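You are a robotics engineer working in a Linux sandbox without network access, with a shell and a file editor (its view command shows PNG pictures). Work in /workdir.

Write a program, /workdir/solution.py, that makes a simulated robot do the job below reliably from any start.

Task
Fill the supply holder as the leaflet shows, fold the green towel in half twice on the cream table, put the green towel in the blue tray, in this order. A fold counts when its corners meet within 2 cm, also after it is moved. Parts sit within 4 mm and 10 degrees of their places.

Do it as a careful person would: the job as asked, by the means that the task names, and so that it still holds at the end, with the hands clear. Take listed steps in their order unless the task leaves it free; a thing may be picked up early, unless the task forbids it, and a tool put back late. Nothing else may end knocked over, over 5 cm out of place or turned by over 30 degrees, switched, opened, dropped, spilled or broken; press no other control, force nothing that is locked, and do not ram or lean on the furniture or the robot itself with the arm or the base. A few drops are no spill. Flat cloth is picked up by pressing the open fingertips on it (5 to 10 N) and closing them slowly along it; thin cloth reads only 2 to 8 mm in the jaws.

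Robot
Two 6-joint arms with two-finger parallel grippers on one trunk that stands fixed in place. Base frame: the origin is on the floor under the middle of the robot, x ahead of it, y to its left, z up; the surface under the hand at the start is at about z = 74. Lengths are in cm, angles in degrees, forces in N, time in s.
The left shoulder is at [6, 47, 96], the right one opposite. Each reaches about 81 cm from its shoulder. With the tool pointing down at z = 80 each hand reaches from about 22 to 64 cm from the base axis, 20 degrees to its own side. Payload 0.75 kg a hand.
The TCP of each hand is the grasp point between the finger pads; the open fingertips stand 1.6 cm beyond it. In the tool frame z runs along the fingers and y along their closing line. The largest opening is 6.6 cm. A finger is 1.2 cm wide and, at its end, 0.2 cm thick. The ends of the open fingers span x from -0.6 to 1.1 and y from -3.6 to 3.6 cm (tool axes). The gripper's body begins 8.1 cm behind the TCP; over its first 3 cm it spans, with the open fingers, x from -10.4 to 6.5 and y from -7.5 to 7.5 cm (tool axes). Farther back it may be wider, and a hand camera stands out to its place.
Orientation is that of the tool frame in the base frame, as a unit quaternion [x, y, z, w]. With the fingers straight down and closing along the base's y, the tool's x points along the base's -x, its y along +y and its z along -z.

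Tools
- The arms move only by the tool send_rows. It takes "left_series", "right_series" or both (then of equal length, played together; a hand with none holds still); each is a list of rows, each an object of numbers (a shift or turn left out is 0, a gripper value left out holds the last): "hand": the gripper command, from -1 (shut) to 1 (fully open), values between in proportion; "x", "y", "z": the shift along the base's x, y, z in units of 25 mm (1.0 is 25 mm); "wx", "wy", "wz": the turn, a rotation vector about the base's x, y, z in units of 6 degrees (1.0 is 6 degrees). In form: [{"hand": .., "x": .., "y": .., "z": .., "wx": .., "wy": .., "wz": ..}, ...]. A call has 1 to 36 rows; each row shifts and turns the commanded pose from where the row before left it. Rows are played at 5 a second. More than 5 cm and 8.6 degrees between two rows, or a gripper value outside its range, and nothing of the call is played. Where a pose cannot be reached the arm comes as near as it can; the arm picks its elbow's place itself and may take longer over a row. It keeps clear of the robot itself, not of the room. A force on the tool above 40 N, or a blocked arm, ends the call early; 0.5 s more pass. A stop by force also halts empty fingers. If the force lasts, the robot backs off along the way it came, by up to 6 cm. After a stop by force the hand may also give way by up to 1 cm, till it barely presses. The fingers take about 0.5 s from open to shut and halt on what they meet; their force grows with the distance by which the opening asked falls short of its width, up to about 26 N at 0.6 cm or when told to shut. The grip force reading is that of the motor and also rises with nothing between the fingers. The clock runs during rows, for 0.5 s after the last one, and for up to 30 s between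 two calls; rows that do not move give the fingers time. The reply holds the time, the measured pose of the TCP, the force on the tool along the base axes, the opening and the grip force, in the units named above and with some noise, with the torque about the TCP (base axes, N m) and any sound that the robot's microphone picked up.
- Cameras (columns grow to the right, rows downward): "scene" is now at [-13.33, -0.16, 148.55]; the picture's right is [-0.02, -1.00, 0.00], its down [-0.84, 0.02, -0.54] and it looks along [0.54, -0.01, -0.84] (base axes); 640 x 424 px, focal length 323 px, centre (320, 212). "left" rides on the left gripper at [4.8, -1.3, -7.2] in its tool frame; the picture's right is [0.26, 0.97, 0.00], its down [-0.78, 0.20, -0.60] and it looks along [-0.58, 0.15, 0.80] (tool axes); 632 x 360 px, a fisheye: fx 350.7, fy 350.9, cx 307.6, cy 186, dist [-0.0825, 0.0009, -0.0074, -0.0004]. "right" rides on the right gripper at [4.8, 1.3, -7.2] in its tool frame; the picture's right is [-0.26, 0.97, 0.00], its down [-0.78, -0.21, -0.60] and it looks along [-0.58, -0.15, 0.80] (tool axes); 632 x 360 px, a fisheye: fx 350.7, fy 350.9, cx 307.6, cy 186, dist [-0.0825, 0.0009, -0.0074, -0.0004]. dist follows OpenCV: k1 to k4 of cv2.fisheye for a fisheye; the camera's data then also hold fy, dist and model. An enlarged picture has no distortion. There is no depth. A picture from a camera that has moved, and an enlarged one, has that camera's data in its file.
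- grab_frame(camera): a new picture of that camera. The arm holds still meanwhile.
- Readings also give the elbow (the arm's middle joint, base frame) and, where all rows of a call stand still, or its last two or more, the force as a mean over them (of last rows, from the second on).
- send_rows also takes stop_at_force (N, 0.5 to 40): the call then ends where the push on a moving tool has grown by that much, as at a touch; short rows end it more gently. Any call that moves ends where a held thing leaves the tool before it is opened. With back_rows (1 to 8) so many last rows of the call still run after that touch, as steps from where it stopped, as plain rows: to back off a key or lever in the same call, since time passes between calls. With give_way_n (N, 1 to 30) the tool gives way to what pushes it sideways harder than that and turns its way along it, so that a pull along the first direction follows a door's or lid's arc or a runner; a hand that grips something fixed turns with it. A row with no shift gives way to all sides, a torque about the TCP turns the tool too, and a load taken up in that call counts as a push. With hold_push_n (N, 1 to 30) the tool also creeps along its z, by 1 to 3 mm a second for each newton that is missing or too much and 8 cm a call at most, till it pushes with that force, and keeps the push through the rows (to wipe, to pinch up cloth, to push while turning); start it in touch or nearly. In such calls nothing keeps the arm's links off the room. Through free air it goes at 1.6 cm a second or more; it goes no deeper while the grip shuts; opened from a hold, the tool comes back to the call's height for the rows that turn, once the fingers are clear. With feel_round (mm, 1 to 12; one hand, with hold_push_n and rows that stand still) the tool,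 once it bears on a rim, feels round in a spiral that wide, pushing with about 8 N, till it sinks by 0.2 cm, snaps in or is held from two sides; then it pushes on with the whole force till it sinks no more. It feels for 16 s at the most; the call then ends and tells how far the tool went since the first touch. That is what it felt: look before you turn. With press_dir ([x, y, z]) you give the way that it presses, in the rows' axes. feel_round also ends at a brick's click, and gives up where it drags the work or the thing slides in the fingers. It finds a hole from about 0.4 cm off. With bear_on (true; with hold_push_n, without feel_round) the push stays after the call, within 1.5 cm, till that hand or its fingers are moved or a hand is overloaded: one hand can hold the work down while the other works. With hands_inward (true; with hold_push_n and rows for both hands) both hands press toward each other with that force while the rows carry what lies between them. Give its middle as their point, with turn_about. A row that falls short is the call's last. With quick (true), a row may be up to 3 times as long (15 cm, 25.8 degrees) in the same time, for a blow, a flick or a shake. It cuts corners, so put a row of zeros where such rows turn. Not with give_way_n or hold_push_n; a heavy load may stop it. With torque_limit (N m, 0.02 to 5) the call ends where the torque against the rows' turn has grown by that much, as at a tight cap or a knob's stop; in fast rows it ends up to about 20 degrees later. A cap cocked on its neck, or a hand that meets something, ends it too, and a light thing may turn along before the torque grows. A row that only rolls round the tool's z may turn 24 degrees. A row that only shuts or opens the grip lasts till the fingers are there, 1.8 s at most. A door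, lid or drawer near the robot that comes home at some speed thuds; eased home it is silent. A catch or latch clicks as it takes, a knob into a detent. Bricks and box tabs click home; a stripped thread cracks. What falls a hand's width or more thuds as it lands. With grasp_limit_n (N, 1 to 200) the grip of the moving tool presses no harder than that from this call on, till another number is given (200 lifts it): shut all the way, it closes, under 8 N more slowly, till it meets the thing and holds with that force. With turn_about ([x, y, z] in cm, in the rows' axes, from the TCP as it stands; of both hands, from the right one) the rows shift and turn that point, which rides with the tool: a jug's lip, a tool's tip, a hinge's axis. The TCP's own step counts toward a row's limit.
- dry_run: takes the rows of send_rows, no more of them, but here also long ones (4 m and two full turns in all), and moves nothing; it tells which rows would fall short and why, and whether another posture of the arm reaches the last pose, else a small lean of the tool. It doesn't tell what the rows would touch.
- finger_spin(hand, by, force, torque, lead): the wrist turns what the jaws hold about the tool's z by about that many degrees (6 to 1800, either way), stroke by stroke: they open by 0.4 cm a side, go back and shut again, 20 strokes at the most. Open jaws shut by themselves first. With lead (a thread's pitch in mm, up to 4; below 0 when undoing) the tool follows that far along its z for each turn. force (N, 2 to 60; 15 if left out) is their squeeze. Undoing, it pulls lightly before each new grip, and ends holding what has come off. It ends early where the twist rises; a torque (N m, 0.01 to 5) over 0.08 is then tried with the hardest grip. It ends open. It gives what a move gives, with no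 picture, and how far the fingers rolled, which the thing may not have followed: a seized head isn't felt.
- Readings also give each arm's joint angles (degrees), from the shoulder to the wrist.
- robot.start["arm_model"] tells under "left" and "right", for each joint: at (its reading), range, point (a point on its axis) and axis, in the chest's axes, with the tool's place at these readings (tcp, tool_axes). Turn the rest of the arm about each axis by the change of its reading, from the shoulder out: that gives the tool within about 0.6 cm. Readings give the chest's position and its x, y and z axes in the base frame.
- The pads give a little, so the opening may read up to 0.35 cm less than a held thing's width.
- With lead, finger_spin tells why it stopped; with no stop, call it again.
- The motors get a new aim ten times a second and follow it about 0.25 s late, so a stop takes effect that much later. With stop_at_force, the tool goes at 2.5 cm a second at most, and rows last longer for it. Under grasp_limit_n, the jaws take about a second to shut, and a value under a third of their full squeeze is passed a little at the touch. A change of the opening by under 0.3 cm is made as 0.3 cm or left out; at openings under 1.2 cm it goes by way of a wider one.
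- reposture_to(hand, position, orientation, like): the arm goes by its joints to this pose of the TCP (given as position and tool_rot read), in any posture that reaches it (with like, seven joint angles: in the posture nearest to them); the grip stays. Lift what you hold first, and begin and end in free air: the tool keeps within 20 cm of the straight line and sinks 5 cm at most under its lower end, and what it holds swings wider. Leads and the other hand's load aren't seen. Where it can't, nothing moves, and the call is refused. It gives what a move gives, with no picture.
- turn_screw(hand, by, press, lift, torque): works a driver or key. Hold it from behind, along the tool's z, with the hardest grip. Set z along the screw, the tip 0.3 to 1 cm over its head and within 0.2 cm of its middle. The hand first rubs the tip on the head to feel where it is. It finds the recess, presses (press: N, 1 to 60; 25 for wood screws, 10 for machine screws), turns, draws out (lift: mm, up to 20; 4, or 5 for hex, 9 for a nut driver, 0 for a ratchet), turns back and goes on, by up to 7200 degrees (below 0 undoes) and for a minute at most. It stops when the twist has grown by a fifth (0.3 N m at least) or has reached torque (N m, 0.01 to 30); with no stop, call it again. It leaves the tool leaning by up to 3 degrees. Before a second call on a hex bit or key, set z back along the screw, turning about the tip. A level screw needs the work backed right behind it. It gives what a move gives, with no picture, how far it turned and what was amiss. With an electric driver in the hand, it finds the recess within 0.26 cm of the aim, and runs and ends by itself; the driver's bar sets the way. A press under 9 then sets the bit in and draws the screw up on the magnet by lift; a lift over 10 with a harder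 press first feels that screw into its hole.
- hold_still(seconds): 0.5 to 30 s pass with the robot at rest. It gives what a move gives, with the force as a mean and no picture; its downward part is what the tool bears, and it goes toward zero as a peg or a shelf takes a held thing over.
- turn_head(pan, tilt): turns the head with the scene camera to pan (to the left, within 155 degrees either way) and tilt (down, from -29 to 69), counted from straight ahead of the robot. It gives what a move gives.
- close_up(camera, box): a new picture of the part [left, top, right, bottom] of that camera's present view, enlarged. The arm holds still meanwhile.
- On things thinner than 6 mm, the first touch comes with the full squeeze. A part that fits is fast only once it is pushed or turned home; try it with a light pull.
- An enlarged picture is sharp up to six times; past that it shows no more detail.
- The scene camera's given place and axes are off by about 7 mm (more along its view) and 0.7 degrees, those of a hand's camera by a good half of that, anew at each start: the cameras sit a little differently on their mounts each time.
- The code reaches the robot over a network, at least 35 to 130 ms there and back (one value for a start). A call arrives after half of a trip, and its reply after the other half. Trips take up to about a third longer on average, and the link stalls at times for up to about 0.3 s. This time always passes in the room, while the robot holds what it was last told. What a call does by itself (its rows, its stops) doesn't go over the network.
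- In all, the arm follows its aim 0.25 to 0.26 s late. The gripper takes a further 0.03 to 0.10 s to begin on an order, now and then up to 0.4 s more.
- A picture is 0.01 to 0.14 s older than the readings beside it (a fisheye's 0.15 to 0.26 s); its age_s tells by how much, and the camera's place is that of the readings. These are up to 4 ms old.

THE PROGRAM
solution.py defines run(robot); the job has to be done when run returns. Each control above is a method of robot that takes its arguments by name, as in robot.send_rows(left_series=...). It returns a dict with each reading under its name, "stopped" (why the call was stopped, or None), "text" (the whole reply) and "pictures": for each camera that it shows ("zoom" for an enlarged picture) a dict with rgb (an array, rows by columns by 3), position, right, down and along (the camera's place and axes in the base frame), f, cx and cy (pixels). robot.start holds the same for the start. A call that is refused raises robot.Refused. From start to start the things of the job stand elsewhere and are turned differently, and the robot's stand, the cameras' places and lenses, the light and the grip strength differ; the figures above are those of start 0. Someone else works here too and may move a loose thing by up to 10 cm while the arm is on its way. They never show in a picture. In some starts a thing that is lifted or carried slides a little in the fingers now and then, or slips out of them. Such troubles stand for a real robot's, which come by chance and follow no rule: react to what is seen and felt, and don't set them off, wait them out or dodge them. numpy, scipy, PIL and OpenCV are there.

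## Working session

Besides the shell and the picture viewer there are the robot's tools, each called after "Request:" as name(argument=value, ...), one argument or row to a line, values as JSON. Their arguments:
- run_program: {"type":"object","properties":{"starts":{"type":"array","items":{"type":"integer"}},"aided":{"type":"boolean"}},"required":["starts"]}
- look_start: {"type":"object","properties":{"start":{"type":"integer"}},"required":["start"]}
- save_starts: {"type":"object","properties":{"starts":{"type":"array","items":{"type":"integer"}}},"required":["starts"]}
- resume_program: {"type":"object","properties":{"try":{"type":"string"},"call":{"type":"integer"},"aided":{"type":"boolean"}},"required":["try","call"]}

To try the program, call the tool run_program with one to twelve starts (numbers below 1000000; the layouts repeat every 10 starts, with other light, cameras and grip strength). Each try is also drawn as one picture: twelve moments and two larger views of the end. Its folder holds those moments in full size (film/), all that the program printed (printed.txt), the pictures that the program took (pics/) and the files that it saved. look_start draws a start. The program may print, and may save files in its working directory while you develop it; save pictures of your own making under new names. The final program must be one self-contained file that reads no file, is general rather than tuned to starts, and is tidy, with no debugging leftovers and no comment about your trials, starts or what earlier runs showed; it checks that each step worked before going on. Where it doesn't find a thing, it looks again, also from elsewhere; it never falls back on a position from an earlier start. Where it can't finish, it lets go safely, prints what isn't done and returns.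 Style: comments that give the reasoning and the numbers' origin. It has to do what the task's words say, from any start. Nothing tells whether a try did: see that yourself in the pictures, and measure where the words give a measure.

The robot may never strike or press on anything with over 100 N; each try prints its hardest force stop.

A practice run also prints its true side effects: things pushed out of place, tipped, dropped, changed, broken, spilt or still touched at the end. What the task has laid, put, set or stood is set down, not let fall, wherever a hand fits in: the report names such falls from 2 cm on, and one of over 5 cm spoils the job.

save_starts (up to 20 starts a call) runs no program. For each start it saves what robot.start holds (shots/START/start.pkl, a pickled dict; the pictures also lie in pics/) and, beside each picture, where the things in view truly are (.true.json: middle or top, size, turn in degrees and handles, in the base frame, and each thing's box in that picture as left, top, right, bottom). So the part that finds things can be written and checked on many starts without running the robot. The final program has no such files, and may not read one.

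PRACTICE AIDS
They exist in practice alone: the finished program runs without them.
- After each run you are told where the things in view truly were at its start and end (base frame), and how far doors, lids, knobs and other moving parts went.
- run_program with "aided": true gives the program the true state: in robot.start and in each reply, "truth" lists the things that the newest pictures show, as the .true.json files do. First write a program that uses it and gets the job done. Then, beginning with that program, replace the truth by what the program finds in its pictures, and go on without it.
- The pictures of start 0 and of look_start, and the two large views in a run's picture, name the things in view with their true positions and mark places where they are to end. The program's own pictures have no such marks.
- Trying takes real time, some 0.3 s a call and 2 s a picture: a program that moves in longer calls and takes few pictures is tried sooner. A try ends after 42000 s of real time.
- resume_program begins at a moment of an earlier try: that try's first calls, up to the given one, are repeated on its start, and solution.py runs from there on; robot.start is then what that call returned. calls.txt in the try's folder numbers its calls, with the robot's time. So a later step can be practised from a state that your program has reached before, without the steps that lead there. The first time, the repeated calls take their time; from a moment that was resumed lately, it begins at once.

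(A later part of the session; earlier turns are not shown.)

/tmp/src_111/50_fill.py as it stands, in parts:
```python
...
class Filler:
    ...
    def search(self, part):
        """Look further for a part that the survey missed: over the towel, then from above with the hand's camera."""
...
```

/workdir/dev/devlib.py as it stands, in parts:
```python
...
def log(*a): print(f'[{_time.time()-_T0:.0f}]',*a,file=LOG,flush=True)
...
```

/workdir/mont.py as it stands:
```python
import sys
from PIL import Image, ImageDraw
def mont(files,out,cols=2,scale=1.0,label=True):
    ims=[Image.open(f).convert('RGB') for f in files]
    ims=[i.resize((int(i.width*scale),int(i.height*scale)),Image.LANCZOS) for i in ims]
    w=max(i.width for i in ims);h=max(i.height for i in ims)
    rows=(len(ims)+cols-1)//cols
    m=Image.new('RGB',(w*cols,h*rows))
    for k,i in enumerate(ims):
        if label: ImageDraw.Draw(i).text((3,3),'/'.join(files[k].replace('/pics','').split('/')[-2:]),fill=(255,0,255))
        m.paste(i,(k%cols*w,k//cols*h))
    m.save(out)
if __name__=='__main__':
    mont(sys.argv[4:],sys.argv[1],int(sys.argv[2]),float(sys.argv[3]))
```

```bash
cd /workdir && cat > dev/t12.py <<'EOF'
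import glob,re,sys,numpy as np
def C(l):
    m=re.search(r'(\[[^\[\]]*\])\+(\[\[.*\]\]) max (\S+) top (\S+)',l); return (np.array(eval(m.group(2))),m.group(3),np.array(eval(m.group(1)))) if m else None
f=lambda c:' '.join('%4.1f'%v for v in c)
pat=sys.argv[2] if len(sys.argv)>2 else '.'
for d in sorted(glob.glob(f'runs/{sys.argv[1]}_*')):
    L=open(d+'/log.txt').read().split('\n'); print(d[-3:],[l for l in L if 'VAR' in l][0][7:],[l[:80] for l in L if ('SETBACK' in l or 'TROUBLE' in l)] or '')
    seen=0
    for l in L:
        m=re.search(r'SNAP (\S+)|SEEN (folded twice)',l); c=m and C(l)
        if not c: continue
        n=m.group(1) or 'table'
        if n=='table': seen+=1
        if re.search(pat,n) and (n!='table' or seen==1): print(f'    {n:10s} y {f(c[0][:,1])} | x {f(c[0][:,0])} | z {f(c[0][:,2])} | z0 {c[2][2]-74:4.1f} y0 {c[2][1]:5.1f} = {c[1]}')
EOF
python3 dev/t12.py 112 'table|PAT|drawn|squared|patted'
```

```text
700  {'seq': ('tip', 'mid', 'len4', 'diag'), 'tray': 'len', 'over': -0.5} 
    table      y -0.5 -0.8 -1.3 | x -0.2 -0.3  0.1 | z  0.2  0.7 -0.2 | z0  0.3 y0   1.5 = 1.3
    PAT_tip    y -0.6 -0.8 -1.3 | x -0.3 -0.4  0.1 | z  0.2  0.3 -0.2 | z0  0.3 y0   1.6 = 1.3
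    PAT_mid    y -0.5 -0.8 -1.3 | x -0.3 -0.5  0.1 | z  0.1  0.3 -0.2 | z0  0.3 y0   1.7 = 1.3
    PAT_len4   y -0.5 -0.9 -1.3 | x -0.4 -0.6  0.1 | z  0.1  0.3 -0.2 | z0  0.3 y0   1.7 = 1.3
    PAT_diag   y -0.6 -0.9 -1.3 | x -0.3 -0.5  0.2 | z  0.2  0.2 -0.2 | z0  0.3 y0   1.6 = 1.3
    drawn      y -0.5 -1.2 -0.3 | x -0.1 -0.7  0.5 | z  0.2  0.2 -0.2 | z0  0.7 y0 -17.4 = 1.6
    PAT_len    y -0.5 -1.1 -0.3 | x  0.0 -0.7  0.5 | z  0.2  0.2 -0.2 | z0  0.7 y0 -17.5 = 1.5
    squared    y  0.0 -0.6  0.0 | x -0.1 -0.7  0.4 | z  0.3  0.3 -0.1 | z0  0.6 y0 -14.2 = 1.3
    patted     y  0.0 -0.5  0.0 | x  0.0 -0.6  0.4 | z  0.1  0.2 -0.2 | z0  0.7 y0 -14.2 = 1.2
701  {'seq': ('diag', 'tip', 'acr', 'mid'), 'tray': 'len', 'over': -0.5} 
    table      y  0.1 -0.4 -1.2 | x  0.4  0.1  0.3 | z  0.2  0.9 -0.1 | z0  0.2 y0   0.9 = 1.3
    PAT_diag   y  0.1 -0.5 -1.2 | x  0.4  0.1  0.4 | z  0.2  0.8 -0.1 | z0  0.2 y0   0.8 = 1.3
    PAT_tip    y  0.1 -0.5 -1.2 | x  0.4  0.1  0.4 | z  0.2  0.8 -0.1 | z0  0.2 y0   0.8 = 1.3
    PAT_acr    y  0.0 -0.5 -1.3 | x  0.4  0.1  0.4 | z  0.2  0.8 -0.1 | z0  0.2 y0   0.9 = 1.4
    PAT_mid    y  0.0 -0.5 -1.3 | x  0.3  0.0  0.4 | z  0.2  0.8 -0.1 | z0  0.2 y0   0.8 = 1.4
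    drawn      y -0.5 -1.5 -0.8 | x  0.3 -0.3  0.5 | z  0.1  0.9 -0.2 | z0  0.7 y0 -17.1 = 1.8
    PAT_len    y -0.4 -1.4 -0.7 | x  0.2 -0.6  0.5 | z  0.1  0.5 -0.2 | z0  0.7 y0 -17.0 = 1.6
    squared    y -0.5 -1.5 -0.8 | x  0.2 -0.6  0.4 | z  0.2  0.6 -0.1 | z0  0.6 y0 -15.1 = 1.7
    patted     y -0.3 -1.4 -0.7 | x  0.3 -0.5  0.5 | z  0.1  0.5 -0.2 | z0  0.7 y0 -15.1 = 1.6
702  {'seq': ('mid', 'len4', 'acr', 'len'), 'tray': 'len', 'over': -0.5} 
    table      y  0.5 -0.2 -1.3 | x  0.4  0.3  0.2 | z  0.2  0.7 -0.1 | z0  0.2 y0   1.4 = 1.8
    PAT_mid    y  0.5 -0.3 -1.4 | x  0.4  0.3  0.2 | z  0.2  0.5 -0.1 | z0  0.2 y0   1.4 = 1.9
    PAT_len4   y  0.5 -0.2 -1.4 | x  0.4  0.3  0.2 | z  0.2  0.5 -0.1 | z0  0.2 y0   1.5 = 1.9
    PAT_acr    y  0.5 -0.2 -1.3 | x  0.4  0.3  0.2 | z  0.2  0.6 -0.1 | z0  0.2 y0   1.5 = 1.8
    PAT_len    y  0.5 -0.2 -1.3 | x  0.5  0.3  0.3 | z  0.2  0.5 -0.1 | z0  0.2 y0   1.3 = 1.8
    drawn      y -6.7 -8.2 -0.9 | x -0.5 -0.6  0.4 | z  1.8  0.8 -0.2 | z0  0.7 y0 -17.9 = 8.3
    PAT_len    y -6.7 -8.2 -1.0 | x -0.5 -0.6  0.3 | z  1.8  0.7 -0.2 | z0  0.7 y0 -18.0 = 8.3
    squared    y -6.0 -7.5 -0.3 | x -0.5 -0.6  0.4 | z  1.9  0.8 -0.1 | z0  0.6 y0 -15.2 = 7.6
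    patted     y -5.9 -7.4 -0.3 | x -0.5 -0.6  0.5 | z  1.9  0.8 -0.1 | z0  0.6 y0 -15.2 = 7.5
703  {'seq': ('tip', 'acr', 'diag', 'mid'), 'tray': 'acr', 'over': -0.5} 
    table      y -0.5 -0.8 -1.3 | x -0.3 -0.5  0.4 | z  0.1  0.7 -0.2 | z0  0.3 y0   0.1 = 1.4
    PAT_tip    y -0.5 -0.9 -1.3 | x -0.3 -0.5  0.4 | z  0.1  0.7 -0.2 | z0  0.3 y0   0.1 = 1.4
    PAT_acr    y -0.5 -0.9 -1.3 | x -0.3 -0.6  0.4 | z  0.1  0.6 -0.2 | z0  0.3 y0   0.3 = 1.4
    PAT_diag   y -0.5 -0.9 -1.3 | x -0.4 -0.7  0.4 | z  0.1  0.6 -0.2 | z0  0.3 y0   0.6 = 1.4
    PAT_mid    y -0.5 -1.0 -1.4 | x -0.4 -0.7  0.4 | z  0.1  0.6 -0.2 | z0  0.3 y0   0.6 = 1.5
    drawn      y -0.5 -1.0 -0.5 | x  0.0 -0.5  0.6 | z  0.2  1.2 -0.2 | z0  0.7 y0 -18.2 = 1.8
    PAT_acr    y -0.5 -1.0 -0.5 | x  0.0 -0.5  0.6 | z  0.2  1.1 -0.2 | z0  0.7 y0 -18.3 = 1.8
    squared    y  0.0 -0.2 -0.1 | x -0.2 -0.5  0.4 | z  0.2  1.2 -0.1 | z0  0.6 y0 -15.3 = 1.6
    patted     y  0.0 -0.2 -0.1 | x -0.1 -0.4  0.5 | z  0.1  0.8 -0.2 | z0  0.7 y0 -15.3 = 1.3
704  {'seq': ('len', 'acr', 'mid', 'tip'), 'tray': 'len', 'over': -0.5} 
    table      y -1.7 -0.3 -1.3 | x  0.1 -0.5  0.2 | z  0.1  0.2 -0.2 | z0  0.3 y0   2.0 = 1.7
    PAT_len    y -1.8 -0.4 -1.3 | x  0.0 -0.7  0.1 | z  0.1  0.2 -0.2 | z0  0.3 y0   2.1 = 1.8
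    PAT_acr    y -1.8 -0.4 -1.3 | x  0.0 -0.3  0.1 | z  0.1  0.2 -0.2 | z0  0.3 y0   2.1 = 1.8
    PAT_mid    y -3.8 -0.4 -1.4 | x -0.6 -0.9  0.1 | z  0.2  0.1 -0.1 | z0  0.2 y0   2.0 = 3.9
    PAT_tip    y -3.8 -0.6 -1.4 | x -0.7 -1.1  0.1 | z  0.2  0.2 -0.1 | z0  0.2 y0   2.1 = 3.9
    drawn      y -2.7 -1.8 -0.2 | x  0.7 -1.4  0.6 | z  0.1 -0.2 -0.2 | z0  0.7 y0 -17.5 = 2.8
    PAT_len    y -2.6 -1.8 -0.2 | x  0.7 -1.4  0.6 | z  0.1 -0.1 -0.2 | z0  0.7 y0 -17.5 = 2.7
    squared    y -2.4 -1.6  0.0 | x  0.7 -1.5  0.6 | z  0.1 -0.1 -0.2 | z0  0.7 y0 -15.7 = 2.6
    patted     y -2.3 -1.6  0.0 | x  0.7 -1.5  0.6 | z  0.1 -0.1 -0.2 | z0  0.7 y0 -15.7 = 2.6
705  {'seq': ('tip', 'len4', 'acr', 'diag'), 'tray': 'diag', 'over': -0.5} 
    table      y -0.4 -0.8 -1.3 | x  0.1 -0.1  0.1 | z  0.3  0.8 -0.1 | z0  0.2 y0   1.8 = 1.3
    PAT_tip    y -0.4 -0.8 -1.3 | x  0.1 -0.1  0.1 | z  0.3  0.9 -0.1 | z0  0.2 y0   1.8 = 1.3
    PAT_len4   y -0.5 -0.9 -1.4 | x  0.0 -0.2  0.1 | z  0.3  0.9 -0.1 | z0  0.2 y0   1.7 = 1.4
    PAT_acr    y -0.5 -0.9 -1.3 | x  0.0 -0.2  0.1 | z  0.3  0.8 -0.1 | z0  0.2 y0   1.6 = 1.3
    PAT_diag   y -0.5 -0.9 -1.4 | x  0.0 -0.2  0.1 | z  0.3  0.8 -0.1 | z0  0.2 y0   1.7 = 1.4
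    drawn      y -2.1 -2.7 -0.3 | x -0.1 -0.6  0.5 | z  0.3  0.6 -0.2 | z0  0.7 y0 -15.4 = 2.8
    PAT_diag   y -2.0 -2.6 -0.2 | x -0.1 -0.6  0.6 | z  0.3  0.8 -0.2 | z0  0.7 y0 -15.6 = 2.9
    squared    y -1.4 -1.9  0.0 | x -0.1 -0.6  0.5 | z  0.6  0.8 -0.2 | z0  0.7 y0 -14.2 = 2.4
    patted     y -1.4 -1.9  0.0 | x  0.1 -0.4  0.6 | z  0.3  0.6 -0.2 | z0  0.7 y0 -14.2 = 2.3
706  {'seq': ('mid', 'acr', 'tip', 'len'), 'tray': 'len', 'over': -0.5} 
    table      y -0.6 -1.0 -1.4 | x  0.4  0.5  0.0 | z  0.2  1.2 -0.1 | z0  0.2 y0   1.4 = 1.6
    PAT_mid    y -0.6 -1.0 -1.3 | x  0.3  0.4  0.0 | z  0.2  1.3 -0.1 | z0  0.2 y0   1.4 = 1.7
    PAT_acr    y -0.6 -0.9 -1.3 | x  0.3  0.4  0.0 | z  0.2  1.1 -0.1 | z0  0.2 y0   1.3 = 1.5
    PAT_tip    y -0.6 -1.0 -1.4 | x  0.3  0.4  0.0 | z  0.2  1.0 -0.1 | z0  0.2 y0   1.4 = 1.5
    PAT_len    y -0.6 -1.0 -1.4 | x  0.4  0.4  0.0 | z  0.2  1.1 -0.1 | z0  0.2 y0   1.5 = 1.5
    drawn      y -0.7 -1.3 -0.4 | x  0.3  0.2  0.3 | z  0.1  1.4 -0.2 | z0  0.7 y0 -18.6 = 1.9
    PAT_len    y -0.7 -1.3 -0.4 | x  0.4  0.2  0.3 | z  0.1  1.0 -0.2 | z0  0.7 y0 -18.5 = 1.7
    squared    y -0.1 -0.7  0.0 | x  0.3  0.1  0.2 | z  0.1  1.0 -0.2 | z0  0.7 y0 -17.5 = 1.4
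    patted     y -0.1 -0.7  0.0 | x  0.3  0.2  0.2 | z  0.2  1.0 -0.1 | z0  0.6 y0 -17.5 = 1.3
707  {'seq': ('acr', 'diag', 'tip', 'len4'), 'tray': 'diag', 'over': -0.5} 
    table      y -0.3  0.1 -1.2 | x  0.5  1.1  0.6 | z  0.2  1.0 -0.2 | z0  0.3 y0   0.6 = 1.8
    PAT_acr    y -0.3  0.1 -1.1 | x  0.6  1.1  0.7 | z  0.2  1.0 -0.2 | z0  0.3 y0   0.7 = 1.7
    PAT_diag   y -0.3  0.1 -1.2 | x  0.5  1.1  0.7 | z  0.2  0.8 -0.2 | z0  0.3 y0   0.9 = 1.7
    PAT_tip    y -0.3  0.2 -1.2 | x  0.5  1.0  0.6 | z  0.2  0.7 -0.2 | z0  0.3 y0   1.0 = 1.7
    PAT_len4   y -0.3  0.3 -1.2 | x  0.5  1.1  0.6 | z  0.2  0.5 -0.2 | z0  0.3 y0   1.1 = 1.7
    drawn      y -0.6 -0.7  0.0 | x  0.4  0.4  1.1 | z  0.3  1.2 -0.1 | z0  0.6 y0 -17.8 = 1.6
    PAT_diag   y -0.6 -0.6  0.0 | x  0.3  0.3  1.0 | z  0.3  0.9 -0.1 | z0  0.6 y0 -17.8 = 1.4
    squared    y -0.3 -0.3 -0.1 | x  0.4  0.4  1.0 | z  0.3  1.0 -0.1 | z0  0.6 y0 -15.1 = 1.3
    patted     y -0.4 -0.3 -0.1 | x  0.4  0.3  0.9 | z  0.3  0.9 -0.1 | z0  0.6 y0 -15.1 = 1.2
708  {'seq': ('len', 'len4', 'diag', 'mid'), 'tray': 'diag', 'over': -0.5} 
    table      y -0.6 -1.1 -1.4 | x -0.1 -0.2  0.2 | z  0.3  0.8 -0.1 | z0  0.2 y0   0.0 = 1.4
    PAT_len    y -0.5 -1.0 -1.3 | x -0.2 -0.3  0.2 | z  0.2  0.7 -0.2 | z0  0.3 y0  -0.2 = 1.3
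    PAT_len4   y -0.5 -1.2 -1.3 | x -0.2 -0.5  0.2 | z  0.2  0.6 -0.2 | z0  0.3 y0  -0.1 = 1.4
    PAT_diag   y -0.6 -1.2 -1.3 | x -0.2 -0.5  0.3 | z  0.2  0.7 -0.2 | z0  0.3 y0  -0.2 = 1.5
    PAT_mid    y -0.6 -1.3 -1.4 | x -0.2 -0.5  0.3 | z  0.2  0.7 -0.2 | z0  0.3 y0  -0.1 = 1.6
    drawn      y -0.7 -1.4 -0.8 | x -0.1 -0.6  0.2 | z  0.2  1.0 -0.2 | z0  0.7 y0 -18.9 = 1.8
    PAT_diag   y -0.7 -1.5 -0.9 | x -0.1 -0.6  0.2 | z  0.2  0.9 -0.2 | z0  0.7 y0 -19.1 = 1.8
    squared    y  0.0 -0.8 -0.3 | x -0.1 -0.6  0.2 | z  0.2  1.0 -0.1 | z0  0.6 y0 -16.5 = 1.4
    patted     y  0.0 -0.8 -0.2 | x  0.0 -0.6  0.3 | z  0.2  0.8 -0.2 | z0  0.7 y0 -16.5 = 1.5
709  {'seq': ('acr', 'diag', 'len4', 'mid'), 'tray': 'diag', 'over': -0.5} 
    table      y -0.7 -1.1 -1.4 | x -0.2 -0.4  0.2 | z  0.2  0.7 -0.2 | z0  0.3 y0   0.6 = 1.4
    PAT_acr    y -0.6 -1.1 -1.4 | x -0.3 -0.5  0.1 | z  0.2  0.6 -0.2 | z0  0.3 y0   0.8 = 1.4
    PAT_diag   y -0.6 -1.1 -1.3 | x -0.2 -0.4  0.2 | z  0.2  0.6 -0.2 | z0  0.3 y0   0.8 = 1.3
    PAT_len4   y -0.6 -1.1 -1.3 | x -0.2 -0.5  0.1 | z  0.2  0.6 -0.2 | z0  0.3 y0   0.8 = 1.3
    PAT_mid    y -0.7 -1.1 -1.4 | x -0.2 -0.5  0.1 | z  0.2  0.7 -0.2 | z0  0.3 y0   1.0 = 1.4
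    drawn      y -0.8 -1.6 -0.9 | x  0.0 -0.6  0.2 | z  0.1  1.2 -0.2 | z0  0.7 y0 -18.4 = 2.1
    PAT_diag   y -0.8 -1.6 -0.9 | x  0.1 -0.6  0.3 | z  0.2  0.9 -0.2 | z0  0.7 y0 -18.4 = 1.9
    squared    y -0.4 -1.1 -0.6 | x  0.0 -0.6  0.2 | z  0.3  1.0 -0.1 | z0  0.6 y0 -16.1 = 1.6
    patted     y -0.3 -1.1 -0.5 | x  0.0 -0.7  0.2 | z  0.2  0.9 -0.2 | z0  0.7 y0 -16.1 = 1.6
712  {'seq': ('acr', 'mid', 'len', 'tip'), 'tray': 'len', 'over': -0.5} 
    table      y  0.3 -0.2 -1.3 | x  0.7  0.8  0.4 | z  0.2  1.1 -0.1 | z0  0.2 y0   0.0 = 1.7
    PAT_acr    y  0.3 -0.3 -1.2 | x  0.6  0.7  0.4 | z  0.2  1.2 -0.1 | z0  0.2 y0  -0.1 = 1.6
    PAT_mid    y  0.3 -0.2 -1.3 | x  0.6  0.7  0.5 | z  0.2  1.1 -0.1 | z0  0.2 y0  -0.2 = 1.6
    PAT_len    y  0.2 -0.3 -1.3 | x  0.6  0.6  0.4 | z  0.2  1.0 -0.1 | z0  0.2 y0  -0.1 = 1.5
    PAT_tip    y  0.2 -0.2 -1.3 | x  0.6  0.6  0.4 | z  0.2  0.9 -0.1 | z0  0.2 y0   0.0 = 1.5
    drawn      y -0.4 -1.4 -0.6 | x  0.5  0.1  0.4 | z  0.1  1.2 -0.2 | z0  0.7 y0 -19.1 = 1.8
    PAT_len    y -0.5 -1.4 -0.6 | x  0.5  0.1  0.5 | z  0.1  0.9 -0.2 | z0  0.7 y0 -19.1 = 1.7
    squared    y -0.1 -0.9 -0.3 | x  0.5  0.0  0.4 | z  0.2  1.1 -0.1 | z0  0.6 y0 -15.1 = 1.4
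    patted     y  0.0 -0.9 -0.2 | x  0.6  0.1  0.5 | z  0.2  1.0 -0.1 | z0  0.6 y0 -15.1 = 1.4
717  {'seq': ('tip', 'len4', 'acr', 'mid'), 'tray': 'len', 'over': -0.5} 
    table      y -0.6 -0.8 -1.4 | x  0.0  0.6  0.5 | z  0.2  0.9 -0.2 | z0  0.3 y0   0.7 = 1.5
    PAT_tip    y -0.6 -0.8 -1.4 | x  0.0  0.6  0.6 | z  0.2  0.8 -0.2 | z0  0.3 y0   0.8 = 1.5
    PAT_len4   y -0.7 -0.9 -1.4 | x  0.0  0.5  0.6 | z  0.2  0.8 -0.2 | z0  0.3 y0   1.0 = 1.5
    PAT_acr    y -0.7 -0.9 -1.4 | x  0.0  0.4  0.5 | z  0.2  0.7 -0.2 | z0  0.3 y0   1.1 = 1.5
    PAT_mid    y -0.7 -0.8 -1.4 | x  0.0  0.5  0.6 | z  0.2  0.7 -0.2 | z0  0.3 y0   1.2 = 1.5
    drawn      y -0.7 -1.3 -1.1 | x  0.2  0.1  0.5 | z  0.1  1.1 -0.2 | z0  0.7 y0 -17.2 = 1.7
    PAT_len    y -0.8 -1.4 -1.1 | x  0.2  0.1  0.5 | z  0.1  1.0 -0.2 | z0  0.7 y0 -17.2 = 1.7
    squared    y -0.1 -0.7 -0.6 | x  0.2  0.0  0.4 | z  0.2  1.2 -0.1 | z0  0.6 y0 -14.9 = 1.4
    patted     y -0.1 -0.7 -0.6 | x  0.2  0.0  0.4 | z  0.2  1.0 -0.1 | z0  0.6 y0 -14.9 = 1.2
```

```bash
cd /workdir; python3 dev/t12.py 112 'freed|^in|dropped|pressed|uncl|dr[0-9a]' | awk '/^7/{p=($1==702||$1==705||$1==712||$1==701||$1==707)} p'; cat dev/mm.py
```

```text
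701  {'seq': ('diag', 'tip', 'acr', 'mid'), 'tray': 'len', 'over': -0.5} 
    pressed    y  0.1 -0.4 -1.2 | x  0.3  0.0  0.4 | z  0.2  0.7 -0.1 | z0  0.2 y0   1.0 = 1.3
    freed      y  0.0 -0.5 -1.2 | x  0.3  0.0  0.4 | z  0.1  0.4 -0.3 | z0  0.4 y0  12.2 = 1.3
    in         y  0.0 -0.5 -1.3 | x  0.3  0.1  0.4 | z  0.1  0.4 -0.3 | z0  0.4 y0  -7.1 = 1.4
    dropped    y  0.1 -0.4 -1.2 | x  0.3  0.0  0.4 | z  0.1  0.4 -0.3 | z0  0.4 y0  -7.2 = 1.4
    pressed    y  0.1 -0.5 -1.2 | x  0.3  0.1  0.4 | z  0.1  0.6 -0.3 | z0  0.4 y0  -7.2 = 1.4
    unclamped  y -0.1 -0.7 -1.3 | x  0.3 -0.1  0.5 | z  0.2  0.4 -0.1 | z0  0.2 y0  -7.0 = 1.4
    dr4        y -0.3 -1.2 -1.2 | x  0.2 -0.4  0.4 | z  0.2  0.6  0.0 | z0  0.1 y0  -8.2 = 1.4
    dr6        y -0.3 -1.0 -0.5 | x  0.2 -0.4  0.7 | z  0.4  1.7  0.0 | z0  0.1 y0 -10.1 = 2.1
    dr8        y  0.3 -0.2 -0.5 | x  0.3 -0.2  0.7 | z  1.0  3.0 -0.2 | z0  1.0 y0 -12.3 = 3.3
    dr10       y -0.3 -4.3  0.2 | x  0.2 -0.1  0.3 | z -0.1 -3.1 -1.2 | z0  5.1 y0 -15.3 = 5.3
    drawn      y -0.5 -1.5 -0.8 | x  0.3 -0.3  0.5 | z  0.1  0.9 -0.2 | z0  0.7 y0 -17.1 = 1.8
    pressed    y -0.4 -1.5 -0.7 | x  0.2 -0.6  0.5 | z  0.1  0.5 -0.2 | z0  0.7 y0 -17.0 = 1.7
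702  {'seq': ('mid', 'len4', 'acr', 'len'), 'tray': 'len', 'over': -0.5} 
    pressed    y  0.5 -0.3 -1.4 | x  0.4  0.3  0.2 | z  0.1  0.5 -0.1 | z0  0.2 y0   1.6 = 1.9
    freed      y  0.5 -0.4 -1.3 | x  0.4  0.2  0.3 | z  0.2  0.6 -0.3 | z0  0.4 y0  11.5 = 1.9
    in         y  0.5 -0.3 -1.3 | x  0.3  0.2  0.3 | z  0.2  0.5 -0.3 | z0  0.4 y0  -7.9 = 1.9
    dropped    y  0.5 -0.3 -1.3 | x  0.3  0.2  0.3 | z  0.2  0.4 -0.3 | z0  0.4 y0  -7.9 = 1.9
    pressed    y  0.5 -0.3 -1.3 | x  0.3  0.2  0.3 | z  0.2  0.5 -0.3 | z0  0.4 y0  -7.9 = 1.9
    unclamped  y  0.0 -1.0 -1.4 | x  0.1 -0.4  0.4 | z  0.1  0.3 -0.1 | z0  0.2 y0  -7.9 = 1.5
    dr4        y -0.2 -1.1 -1.3 | x  0.1 -0.5  0.4 | z  0.2  0.5  0.0 | z0  0.1 y0  -8.5 = 1.4
    dr6        y -0.2 -1.0 -0.6 | x  0.1 -0.6  0.6 | z  0.3  1.4  0.0 | z0  0.1 y0  -9.9 = 1.9
    dr8        y  0.2  0.2 -0.7 | x  0.3 -0.2  0.6 | z  0.7  3.0 -0.1 | z0  0.7 y0 -12.1 = 3.3
    dr10       y -0.2 -4.3  0.3 | x  0.3 -0.4  0.3 | z -0.1 -4.0 -1.5 | z0  5.5 y0 -15.5 = 5.9
    drawn      y -6.7 -8.2 -0.9 | x -0.5 -0.6  0.4 | z  1.8  0.8 -0.2 | z0  0.7 y0 -17.9 = 8.3
    pressed    y -6.7 -8.2 -1.0 | x -0.5 -0.5  0.4 | z  1.8  0.8 -0.2 | z0  0.7 y0 -18.0 = 8.3
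705  {'seq': ('tip', 'len4', 'acr', 'diag'), 'tray': 'diag', 'over': -0.5} 
    pressed    y -0.5 -0.9 -1.4 | x  0.0 -0.2  0.2 | z  0.3  0.8 -0.1 | z0  0.2 y0   1.8 = 1.4
    freed      y -0.4 -0.9 -1.2 | x  0.1 -0.1  0.3 | z  0.3  0.4 -0.3 | z0  0.4 y0  11.9 = 1.3
    in         y -0.6 -0.9 -1.3 | x  0.1  0.0  0.3 | z  0.6  0.7 -0.3 | z0  0.4 y0  -6.4 = 1.4
    dropped    y -0.6 -0.9 -1.3 | x  0.1  0.0  0.3 | z  0.6  0.7 -0.4 | z0  0.5 y0  -6.4 = 1.4
    pressed    y -0.6 -1.0 -1.3 | x  0.1  0.0  0.3 | z  0.6  0.6 -0.4 | z0  0.5 y0  -6.4 = 1.4
    unclamped  y -1.5 -1.6 -1.3 | x  0.1 -0.3  0.3 | z  0.2  0.4 -0.1 | z0  0.2 y0  -6.1 = 1.7
    dr4        y -1.9 -2.4 -1.4 | x -0.1 -0.7  0.2 | z  0.1  0.5 -0.2 | z0  0.3 y0  -6.2 = 2.5
    dr6        y -2.0 -2.3 -0.9 | x -0.2 -0.8  0.4 | z  0.8  1.9  0.0 | z0  0.1 y0  -7.7 = 3.1
    dr8        y -1.3 -1.5 -0.3 | x -0.1 -0.5  0.6 | z  2.0  4.1 -0.1 | z0  0.2 y0  -9.7 = 4.5
    dr10       y -0.1 -0.2  0.3 | x -0.1 -0.4  0.6 | z -1.8 -1.7 -0.5 | z0  5.9 y0 -14.5 = 1.8
    drawn      y -2.1 -2.7 -0.3 | x -0.1 -0.6  0.5 | z  0.3  0.6 -0.2 | z0  0.7 y0 -15.4 = 2.8
    pressed    y -2.0 -2.6 -0.2 | x -0.2 -0.7  0.5 | z  0.3  0.8 -0.2 | z0  0.7 y0 -15.6 = 2.9
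707  {'seq': ('acr', 'diag', 'tip', 'len4'), 'tray': 'diag', 'over': -0.5} 
    pressed    y -0.2  0.1 -1.1 | x  0.5  0.9  0.6 | z  0.1  1.0 -0.2 | z0  0.3 y0   1.2 = 1.7
    freed      y -0.3  0.1 -1.2 | x  0.5  0.8  0.6 | z  0.2  0.6 -0.2 | z0  0.3 y0  10.4 = 1.5
    in         y -0.2 -0.1 -1.1 | x  0.6  0.7  0.7 | z  0.2  0.8 -0.2 | z0  0.3 y0  -7.1 = 1.4
    dropped    y -0.2 -0.1 -1.1 | x  0.6  0.7  0.7 | z  0.2  0.7 -0.3 | z0  0.4 y0  -7.1 = 1.4
    pressed    y -0.2 -0.1 -1.1 | x  0.6  0.7  0.7 | z  0.3  0.9 -0.2 | z0  0.3 y0  -7.1 = 1.5
    unclamped  y -0.4 -0.1 -1.2 | x  0.5  0.7  0.7 | z  0.2  0.4 -0.1 | z0  0.2 y0  -7.0 = 1.4
    dr4        y -0.4 -0.3 -0.7 | x  0.5  0.5  1.0 | z  0.3  0.5  0.0 | z0  0.1 y0  -8.6 = 1.2
    dr6        y -0.3  0.1  0.0 | x  0.5  0.5  1.4 | z  0.6  1.2 -0.2 | z0  0.3 y0 -10.4 = 1.7
    dr8        y -0.3 -0.2 -1.0 | x  0.5  0.5  1.1 | z  0.8  1.5 -1.7 | z0  2.3 y0 -11.5 = 3.4
    dr10       y -0.2 -3.9  0.1 | x  0.5  0.0  1.1 | z -0.1 -2.2 -0.2 | z0  4.4 y0 -15.3 = 4.6
    drawn      y -0.6 -0.7  0.0 | x  0.4  0.4  1.1 | z  0.3  1.2 -0.1 | z0  0.6 y0 -17.8 = 1.6
    pressed    y -0.6 -0.6  0.0 | x  0.4  0.3  1.1 | z  0.3  0.9 -0.1 | z0  0.6 y0 -17.8 = 1.4
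712  {'seq': ('acr', 'mid', 'len', 'tip'), 'tray': 'len', 'over': -0.5} 
    pressed    y  0.2 -0.2 -1.3 | x  0.5  0.5  0.3 | z  0.1  0.9 -0.1 | z0  0.2 y0   0.3 = 1.5
    freed      y  0.2 -0.3 -1.2 | x  0.5  0.5  0.4 | z  0.1  0.7 -0.2 | z0  0.3 y0  11.1 = 1.4
    in         y  0.2 -0.2 -1.2 | x  0.6  0.6  0.5 | z  0.1  0.6 -0.2 | z0  0.3 y0  -8.3 = 1.4
    dropped    y  0.2 -0.2 -1.3 | x  0.6  0.6  0.5 | z  0.1  0.5 -0.2 | z0  0.3 y0  -8.3 = 1.5
    pressed    y  0.2 -0.3 -1.3 | x  0.6  0.6  0.5 | z  0.1  0.5 -0.2 | z0  0.3 y0  -8.3 = 1.5
    unclamped  y  0.3 -0.2 -1.3 | x  0.5  0.3  0.4 | z  0.1  0.5  0.0 | z0  0.1 y0  -8.0 = 1.6
    dr4        y -0.4 -1.0 -1.4 | x  0.5  0.1  0.4 | z  0.2  0.6  0.0 | z0  0.1 y0  -8.2 = 1.5
    dr6        y -0.4 -0.8 -0.4 | x  0.4 -0.1  0.7 | z  0.5  1.7  0.0 | z0  0.1 y0 -10.0 = 1.9
    dr8        y  0.1  0.0 -0.6 | x  0.5  0.2  0.6 | z  0.8  3.2 -0.4 | z0  1.1 y0 -11.9 = 3.7
    dr10       y -0.2 -3.8  0.2 | x  0.6  0.0  0.5 | z -0.1 -2.1 -1.0 | z0  5.0 y0 -15.3 = 4.3
    drawn      y -0.4 -1.4 -0.6 | x  0.5  0.1  0.4 | z  0.1  1.2 -0.2 | z0  0.7 y0 -19.1 = 1.8
    pressed    y -0.5 -1.4 -0.6 | x  0.5  0.1  0.5 | z  0.1  1.0 -0.2 | z0  0.7 y0 -19.1 = 1.7
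import re,sys,glob
sys.path.insert(0,'/workdir')
from mont import mont
# mm.py RUN starts(comma or all) names(comma) scale
n,starts,names=sys.argv[1],sys.argv[2],sys.argv[3].split(',')
F=[]
for d in sorted(glob.glob(f'/workdir/runs/{n}_*')):
    if starts!='all' and d[-3:] not in starts.split(','): continue
    L=open(d+'/log.txt').read()
    for k in names:
        m=re.findall(rf'SNAP {k} (\d+)',L)
        F.append(d+'/k%03d.jpg'%int(m[-1] if m else 1))
mont(F,'/tmp/m.jpg',len(names) if len(names)>2 else 4,float(sys.argv[4]))
```

```bash
cd /workdir && python3 dev/mm.py 112 702,712,705 dropped,unclamped,dr4,dr6,dr8,dr10 0.5
```

```text
(no output)
```

View /tmp/m.jpg

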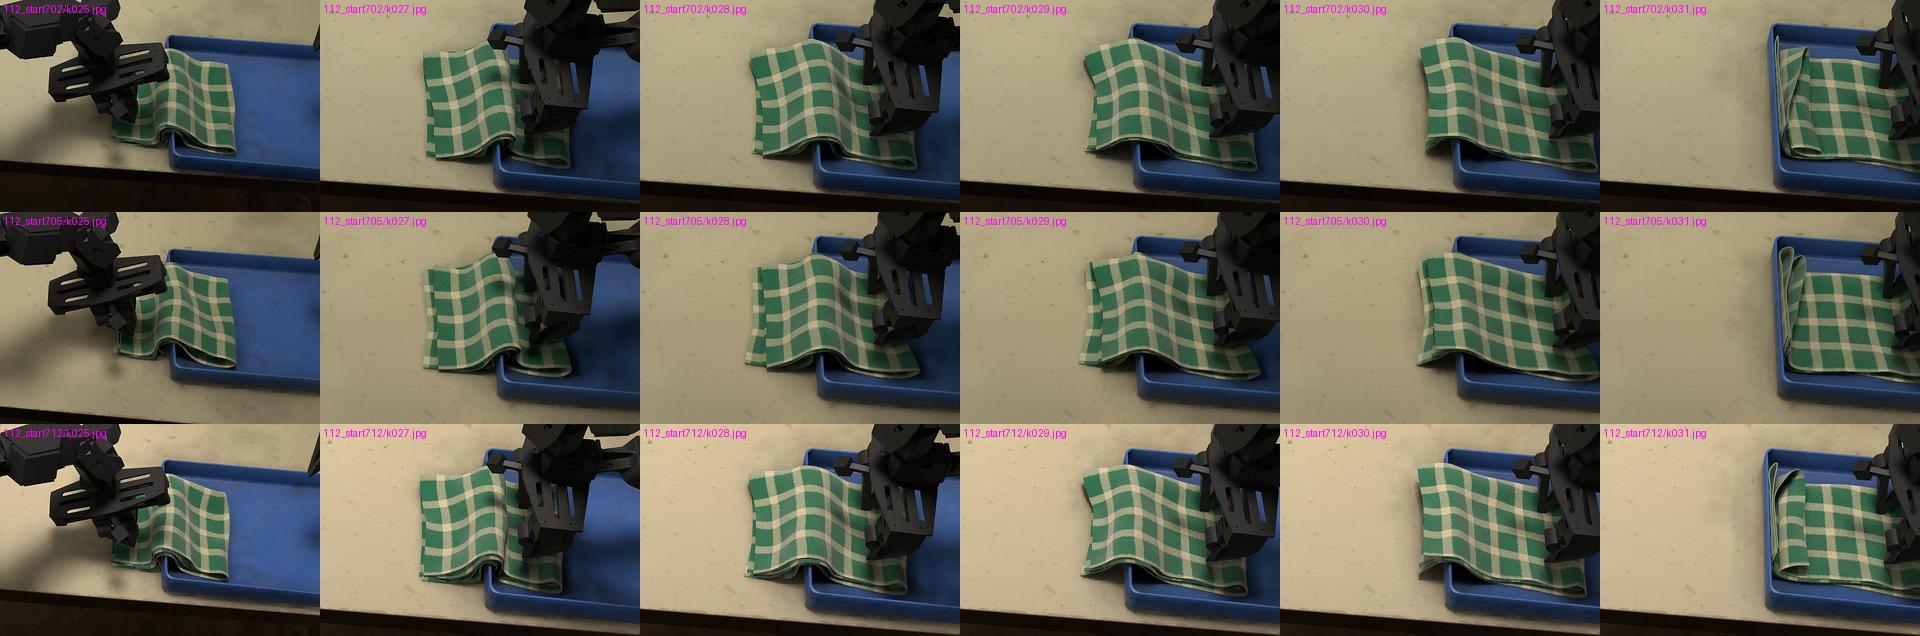

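```bash
cd /workdir; cat > dev/t13.py <<'EOF'
import glob,re,sys,numpy as np
def C(l):
    m=re.search(r'(\[[^\[\]]*\])\+(\[\[.*\]\]) max (\S+) top (\S+)',l); return (np.array(eval(m.group(2))),m.group(3),np.array(eval(m.group(1)))) if m else None
R=[]
for n in sys.argv[1:]:
  for d in sorted(glob.glob(f'runs/{n}_*')):
    L=open(d+'/log.txt').read().split('\n'); c=None
    for i,l in enumerate(L):
        if 'SNAP' in l and C(l): c=C(l)
        if 'ENDS' in l:
            gap,end,tg=[float(x) for x in l.split('ENDS')[1].split()]
            sl=[x for x in L[i:] if 'slid' in x][0]; G=[x for x in L[i:] if 'GAP' in x]
            sq=[C(x) for x in L[i:] if 'SNAP squared' in x]
            g2=tg-c[0][1][1]; after=float(G[0].split()[-1])-sq[0][0][1][1] if G else np.nan
            sh=float(re.findall(r'-?\d+\.\d*(?:e-?\d+)?',sl.split('slid')[1])[1])
            print(d[5:8],d[-3:],f'gap {gap:.1f} true {tg:.1f} err {gap-tg:4.1f} | end {end:.1f} C2gap {g2:.1f} end-C2gap {end-g2:.1f} | shift {sh:.1f} C2 moved {g2-after:.1f} diff {g2-after-sh:4.1f} C2gap after {after:.1f} z {sq[0][0][1][2]}')
            if g2<6.2 and tg>0.5: R.append((gap-tg,end-g2,g2-after-sh))
print(np.nanmean(R,0),np.nanstd(R,0))
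EOF
python3 dev/t13.py 109 112; grep -n "class Towel" -A75 src/40_survey.py
```

```text
109 615 gap 3.5 true 2.6 err  0.9 | end 23.4 C2gap 3.7 end-C2gap 19.7 | shift 2.8 C2 moved 2.4 diff -0.4 C2gap after 1.3 z 1.5
109 616 gap 2.7 true 2.1 err  0.6 | end 22.5 C2gap 3.3 end-C2gap 19.2 | shift 2.0 C2 moved 1.2 diff -0.8 C2gap after 2.1 z 1.1
109 618 gap 3.0 true 2.1 err  0.9 | end 23.2 C2gap 3.6 end-C2gap 19.6 | shift 3.0 C2 moved 2.1 diff -0.9 C2gap after 1.5 z 1.0
109 619 gap 4.9 true 4.1 err  0.8 | end 25.0 C2gap 5.6 end-C2gap 19.4 | shift 4.2 C2 moved 3.9 diff -0.3 C2gap after 1.7 z 1.6
109 620 gap 4.2 true 3.2 err  1.0 | end 24.2 C2gap 4.5 end-C2gap 19.7 | shift 4.2 C2 moved 3.7 diff -0.5 C2gap after 0.8 z 1.4
109 621 gap 2.9 true 1.8 err  1.1 | end 22.4 C2gap 3.0 end-C2gap 19.4 | shift 2.9 C2 moved 2.5 diff -0.4 C2gap after 0.5 z 1.2
109 622 gap 2.3 true 1.5 err  0.8 | end 22.4 C2gap 3.0 end-C2gap 19.4 | shift 2.3 C2 moved 1.5 diff -0.8 C2gap after 1.5 z 1.4
109 623 gap 3.1 true 2.2 err  0.9 | end 23.0 C2gap 3.7 end-C2gap 19.3 | shift 2.4 C2 moved 1.7 diff -0.7 C2gap after 2.0 z 0.9
109 624 gap 3.7 true 2.4 err  1.3 | end 23.5 C2gap 3.9 end-C2gap 19.6 | shift 3.7 C2 moved 2.8 diff -0.9 C2gap after 1.1 z 1.3
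109 627 gap 3.1 true 1.8 err  1.3 | end 22.8 C2gap 3.2 end-C2gap 19.6 | shift 2.4 C2 moved 2.2 diff -0.2 C2gap after 1.0 z 1.4
109 628 gap 1.1 true 0.3 err  0.8 | end 19.7 C2gap 0.8 end-C2gap 18.9 | shift 1.1 C2 moved 0.3 diff -0.8 C2gap after 0.5 z 0.0
109 637 gap 2.7 true 2.0 err  0.7 | end 23.2 C2gap 4.0 end-C2gap 19.2 | shift 2.7 C2 moved 2.2 diff -0.5 C2gap after 1.8 z 2.2
112 700 gap 4.6 true 3.6 err  1.0 | end 24.5 C2gap 4.7 end-C2gap 19.8 | shift 3.8 C2 moved 3.8 diff -0.0 C2gap after 0.9 z 0.3
112 701 gap 2.8 true 2.0 err  0.8 | end 22.8 C2gap 3.4 end-C2gap 19.4 | shift 2.0 C2 moved 1.8 diff -0.2 C2gap after 1.6 z 0.6
112 702 gap 4.3 true 3.0 err  1.3 | end 24.2 C2gap 11.2 end-C2gap 13.0 | shift 3.5 C2 moved 3.5 diff  0.0 C2gap after 7.7 z 0.8
112 703 gap 4.3 true 3.2 err  1.1 | end 24.3 C2gap 4.2 end-C2gap 20.1 | shift 3.5 C2 moved 3.8 diff  0.3 C2gap after 0.4 z 1.2
112 704 gap 2.8 true 2.1 err  0.7 | end 22.6 C2gap 3.9 end-C2gap 18.7 | shift 2.0 C2 moved 2.0 diff -0.0 C2gap after 1.9 z -0.1
112 705 gap 2.9 true 1.7 err  1.2 | end 23.2 C2gap 4.3 end-C2gap 18.9 | shift 2.1 C2 moved 2.0 diff -0.1 C2gap after 2.3 z 0.8
112 706 gap 2.5 true 1.5 err  1.0 | end 22.1 C2gap 2.8 end-C2gap 19.3 | shift 1.7 C2 moved 1.6 diff -0.1 C2gap after 1.2 z 1.0
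112 707 gap 3.8 true 2.3 err  1.5 | end 22.9 C2gap 2.9 end-C2gap 20.0 | shift 3.0 C2 moved 3.0 diff -0.0 C2gap after -0.1 z 1.0
112 708 gap 4.1 true 2.9 err  1.2 | end 24.2 C2gap 4.4 end-C2gap 19.8 | shift 3.4 C2 moved 3.3 diff -0.0 C2gap after 1.1 z 1.0
112 709 gap 3.8 true 2.8 err  1.0 | end 24.1 C2gap 4.4 end-C2gap 19.7 | shift 3.0 C2 moved 2.8 diff -0.2 C2gap after 1.6 z 1.0
112 712 gap 5.2 true 4.2 err  1.0 | end 25.3 C2gap 5.6 end-C2gap 19.7 | shift 4.4 C2 moved 4.5 diff  0.1 C2gap after 1.1 z 1.1
112 717 gap 3.9 true 2.4 err  1.5 | end 23.8 C2gap 3.8 end-C2gap 20.0 | shift 3.1 C2 moved 3.0 diff -0.1 C2gap after 0.8 z 1.2
[ 1.02311275 19.5243092  -0.31272727] [0.24742957 0.33747784 0.33801804]
135:class Towel:
136-    """The towel as a scene picture shows it from above: its green pattern, its outline, and the outline's
137-    corners (near left, near right, far right, far left)."""
138-
139-    def __init__(self, view, rough):
140-        self.view, self.plan = view, Plan(rough.min(0) - 12, rough.max(0) + 12, 0.1, TABLE + 0.1)
141-        self.pattern = self.plan.draw(view, greenness(view.rgb))
142-        patches = blobs(self.pattern > 0.05, close=10, least=10 / self.plan.cell ** 2)
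143-        if not patches:
144-            raise Setback("the towel is not where it should be")
145-        checks = filled(patches[0], self.plan.shape)
146-        # Its pale stripes reach up to 0.7 cm beyond the green checks, and are a tenth greener than the table.
147-        top = blur(self.plan.draw(view, view.rgb), 0.8) + 2
148-        tint = np.log(top[..., 1] / top[..., 0])
149-        bare = self.plan.draw(view, colour_map(view, "cream")) * (1 - cv2.dilate(checks, disc(9)))
150-        tint -= blur(tint * bare, 20) / (blur(bare, 20) + 1e-6)
151-        cloth = checks | (tint > 0.06) & (top.min(2) > 30) & cv2.dilate(checks, disc(7))
152-        self.outline = self.plan.place(blobs(cv2.morphologyEx(cloth, cv2.MORPH_OPEN, disc(1)), close=10)[0])
153-        self.middle = (self.outline.min(0) + self.outline.max(0)) / 2
154-        angle = cv2.minAreaRect(self.outline[:, :2].astype(np.float32))[2]
155-        self.axes = rot([0, 0, (angle + 45) % 90 - 45])
156-        ways = np.array([[-1, 1, 0], [-1, -1, 0], [1, -1, 0], [1, 1, 0]]) @ self.axes.T
157-        self.corners = self.outline[np.argmax(self.outline @ ways.T, axis=0)]
158-        self.size = np.ptp(np.percentile(self.outline @ self.axes, [8, 92], axis=0), axis=0)[:2]
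159-
160-    def edge(self, point, way, half=1.2):
161-        """Where a path 2 * half wide through point, going that way, leaves the towel."""
162-        offsets = self.outline - at(point, self.plan.z)
163-        along = offsets[np.abs(offsets @ np.cross(UP, way)) < half] @ way
164-        if not len(along):
165-            raise Setback("the towel lies out of shape")
166-        return at(point, TABLE) + way * along.max()
167-
168-
169-def find_towel(rig, overview):
170-    plan = Plan(*WORK_AREA, 0.3, TABLE)
171-    for contour in blobs(plan.draw(overview, colour_map(overview, "green")) > 0.4, close=4, least=60 / 0.09)[:1]:
172-        rough = plan.place(contour)
173-        return Towel(rig.zoom(block(rough.min(0) - [3, 3, 0], rough.max(0) + [3, 3, 2])), rough)
174-    return None
175-
176-
177-def look_for(rig, finder, what, overview=None):
178-    """Run a finder on a picture of the table; failing that, clear the view and try with the head turned."""
179-    found = finder(rig, overview or rig.zoom(OVERVIEW))
180-    for head in HEAD_VIEWS if found is None else ():
181-        rig.park()
182-        rig.aim_head(*head)
183-        found = finder(rig, rig.zoom(OVERVIEW))
184-        if found is not None:
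185-            if head != HEAD_VIEWS[0]:
186-                rig.aim_head(*HEAD_VIEWS[0])
187-            break
188-    if found is None:
189-        raise Trouble(f"cannot find {what}")
190-    return found
191-
192-
193-def level_scene(rig, holder, tray, eye):
194-    """Correct the scene camera, along its view and about the forward axis, so that both things stand on the table."""
195-    places = np.array([holder.world([Holder.DEPTH / 2, 0, 0]), tray.pos])
196-    along = unit(SCENE_PIVOT - eye)
197-    slopes = np.c_[np.radians(places[:, 1] - SCENE_PIVOT[1]), [along[2]] * 2]
198-    roll, shift = np.linalg.solve(slopes.T @ slopes + np.diag([0.1, 0.02]), slopes.T @ (TABLE - places[:, 2]))
199-    rig.scene_error = np.r_[roll, 0, 0, shift * along]
200-    return [thing.moved(rig.scene_error, SCENE_PIVOT).levelled() for thing in (holder, tray)]
201-
202-
203-def locate(view, part, feet, others=(), mask=None, lift=0.0):
204-    """The part standing at the best of these places, or None. lift is how far its height may be off."""
205-    part = part.posed(part.pos, np.eye(3))
206-    foot, score = best_foot(view, part, feet, mask)
207-    if score < 0.55:
208-        return None
209-    part = part.posed(foot, np.eye(3))
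210-    pixels = view.focal[0] / norm(foot - view.pos)   # per cm
```

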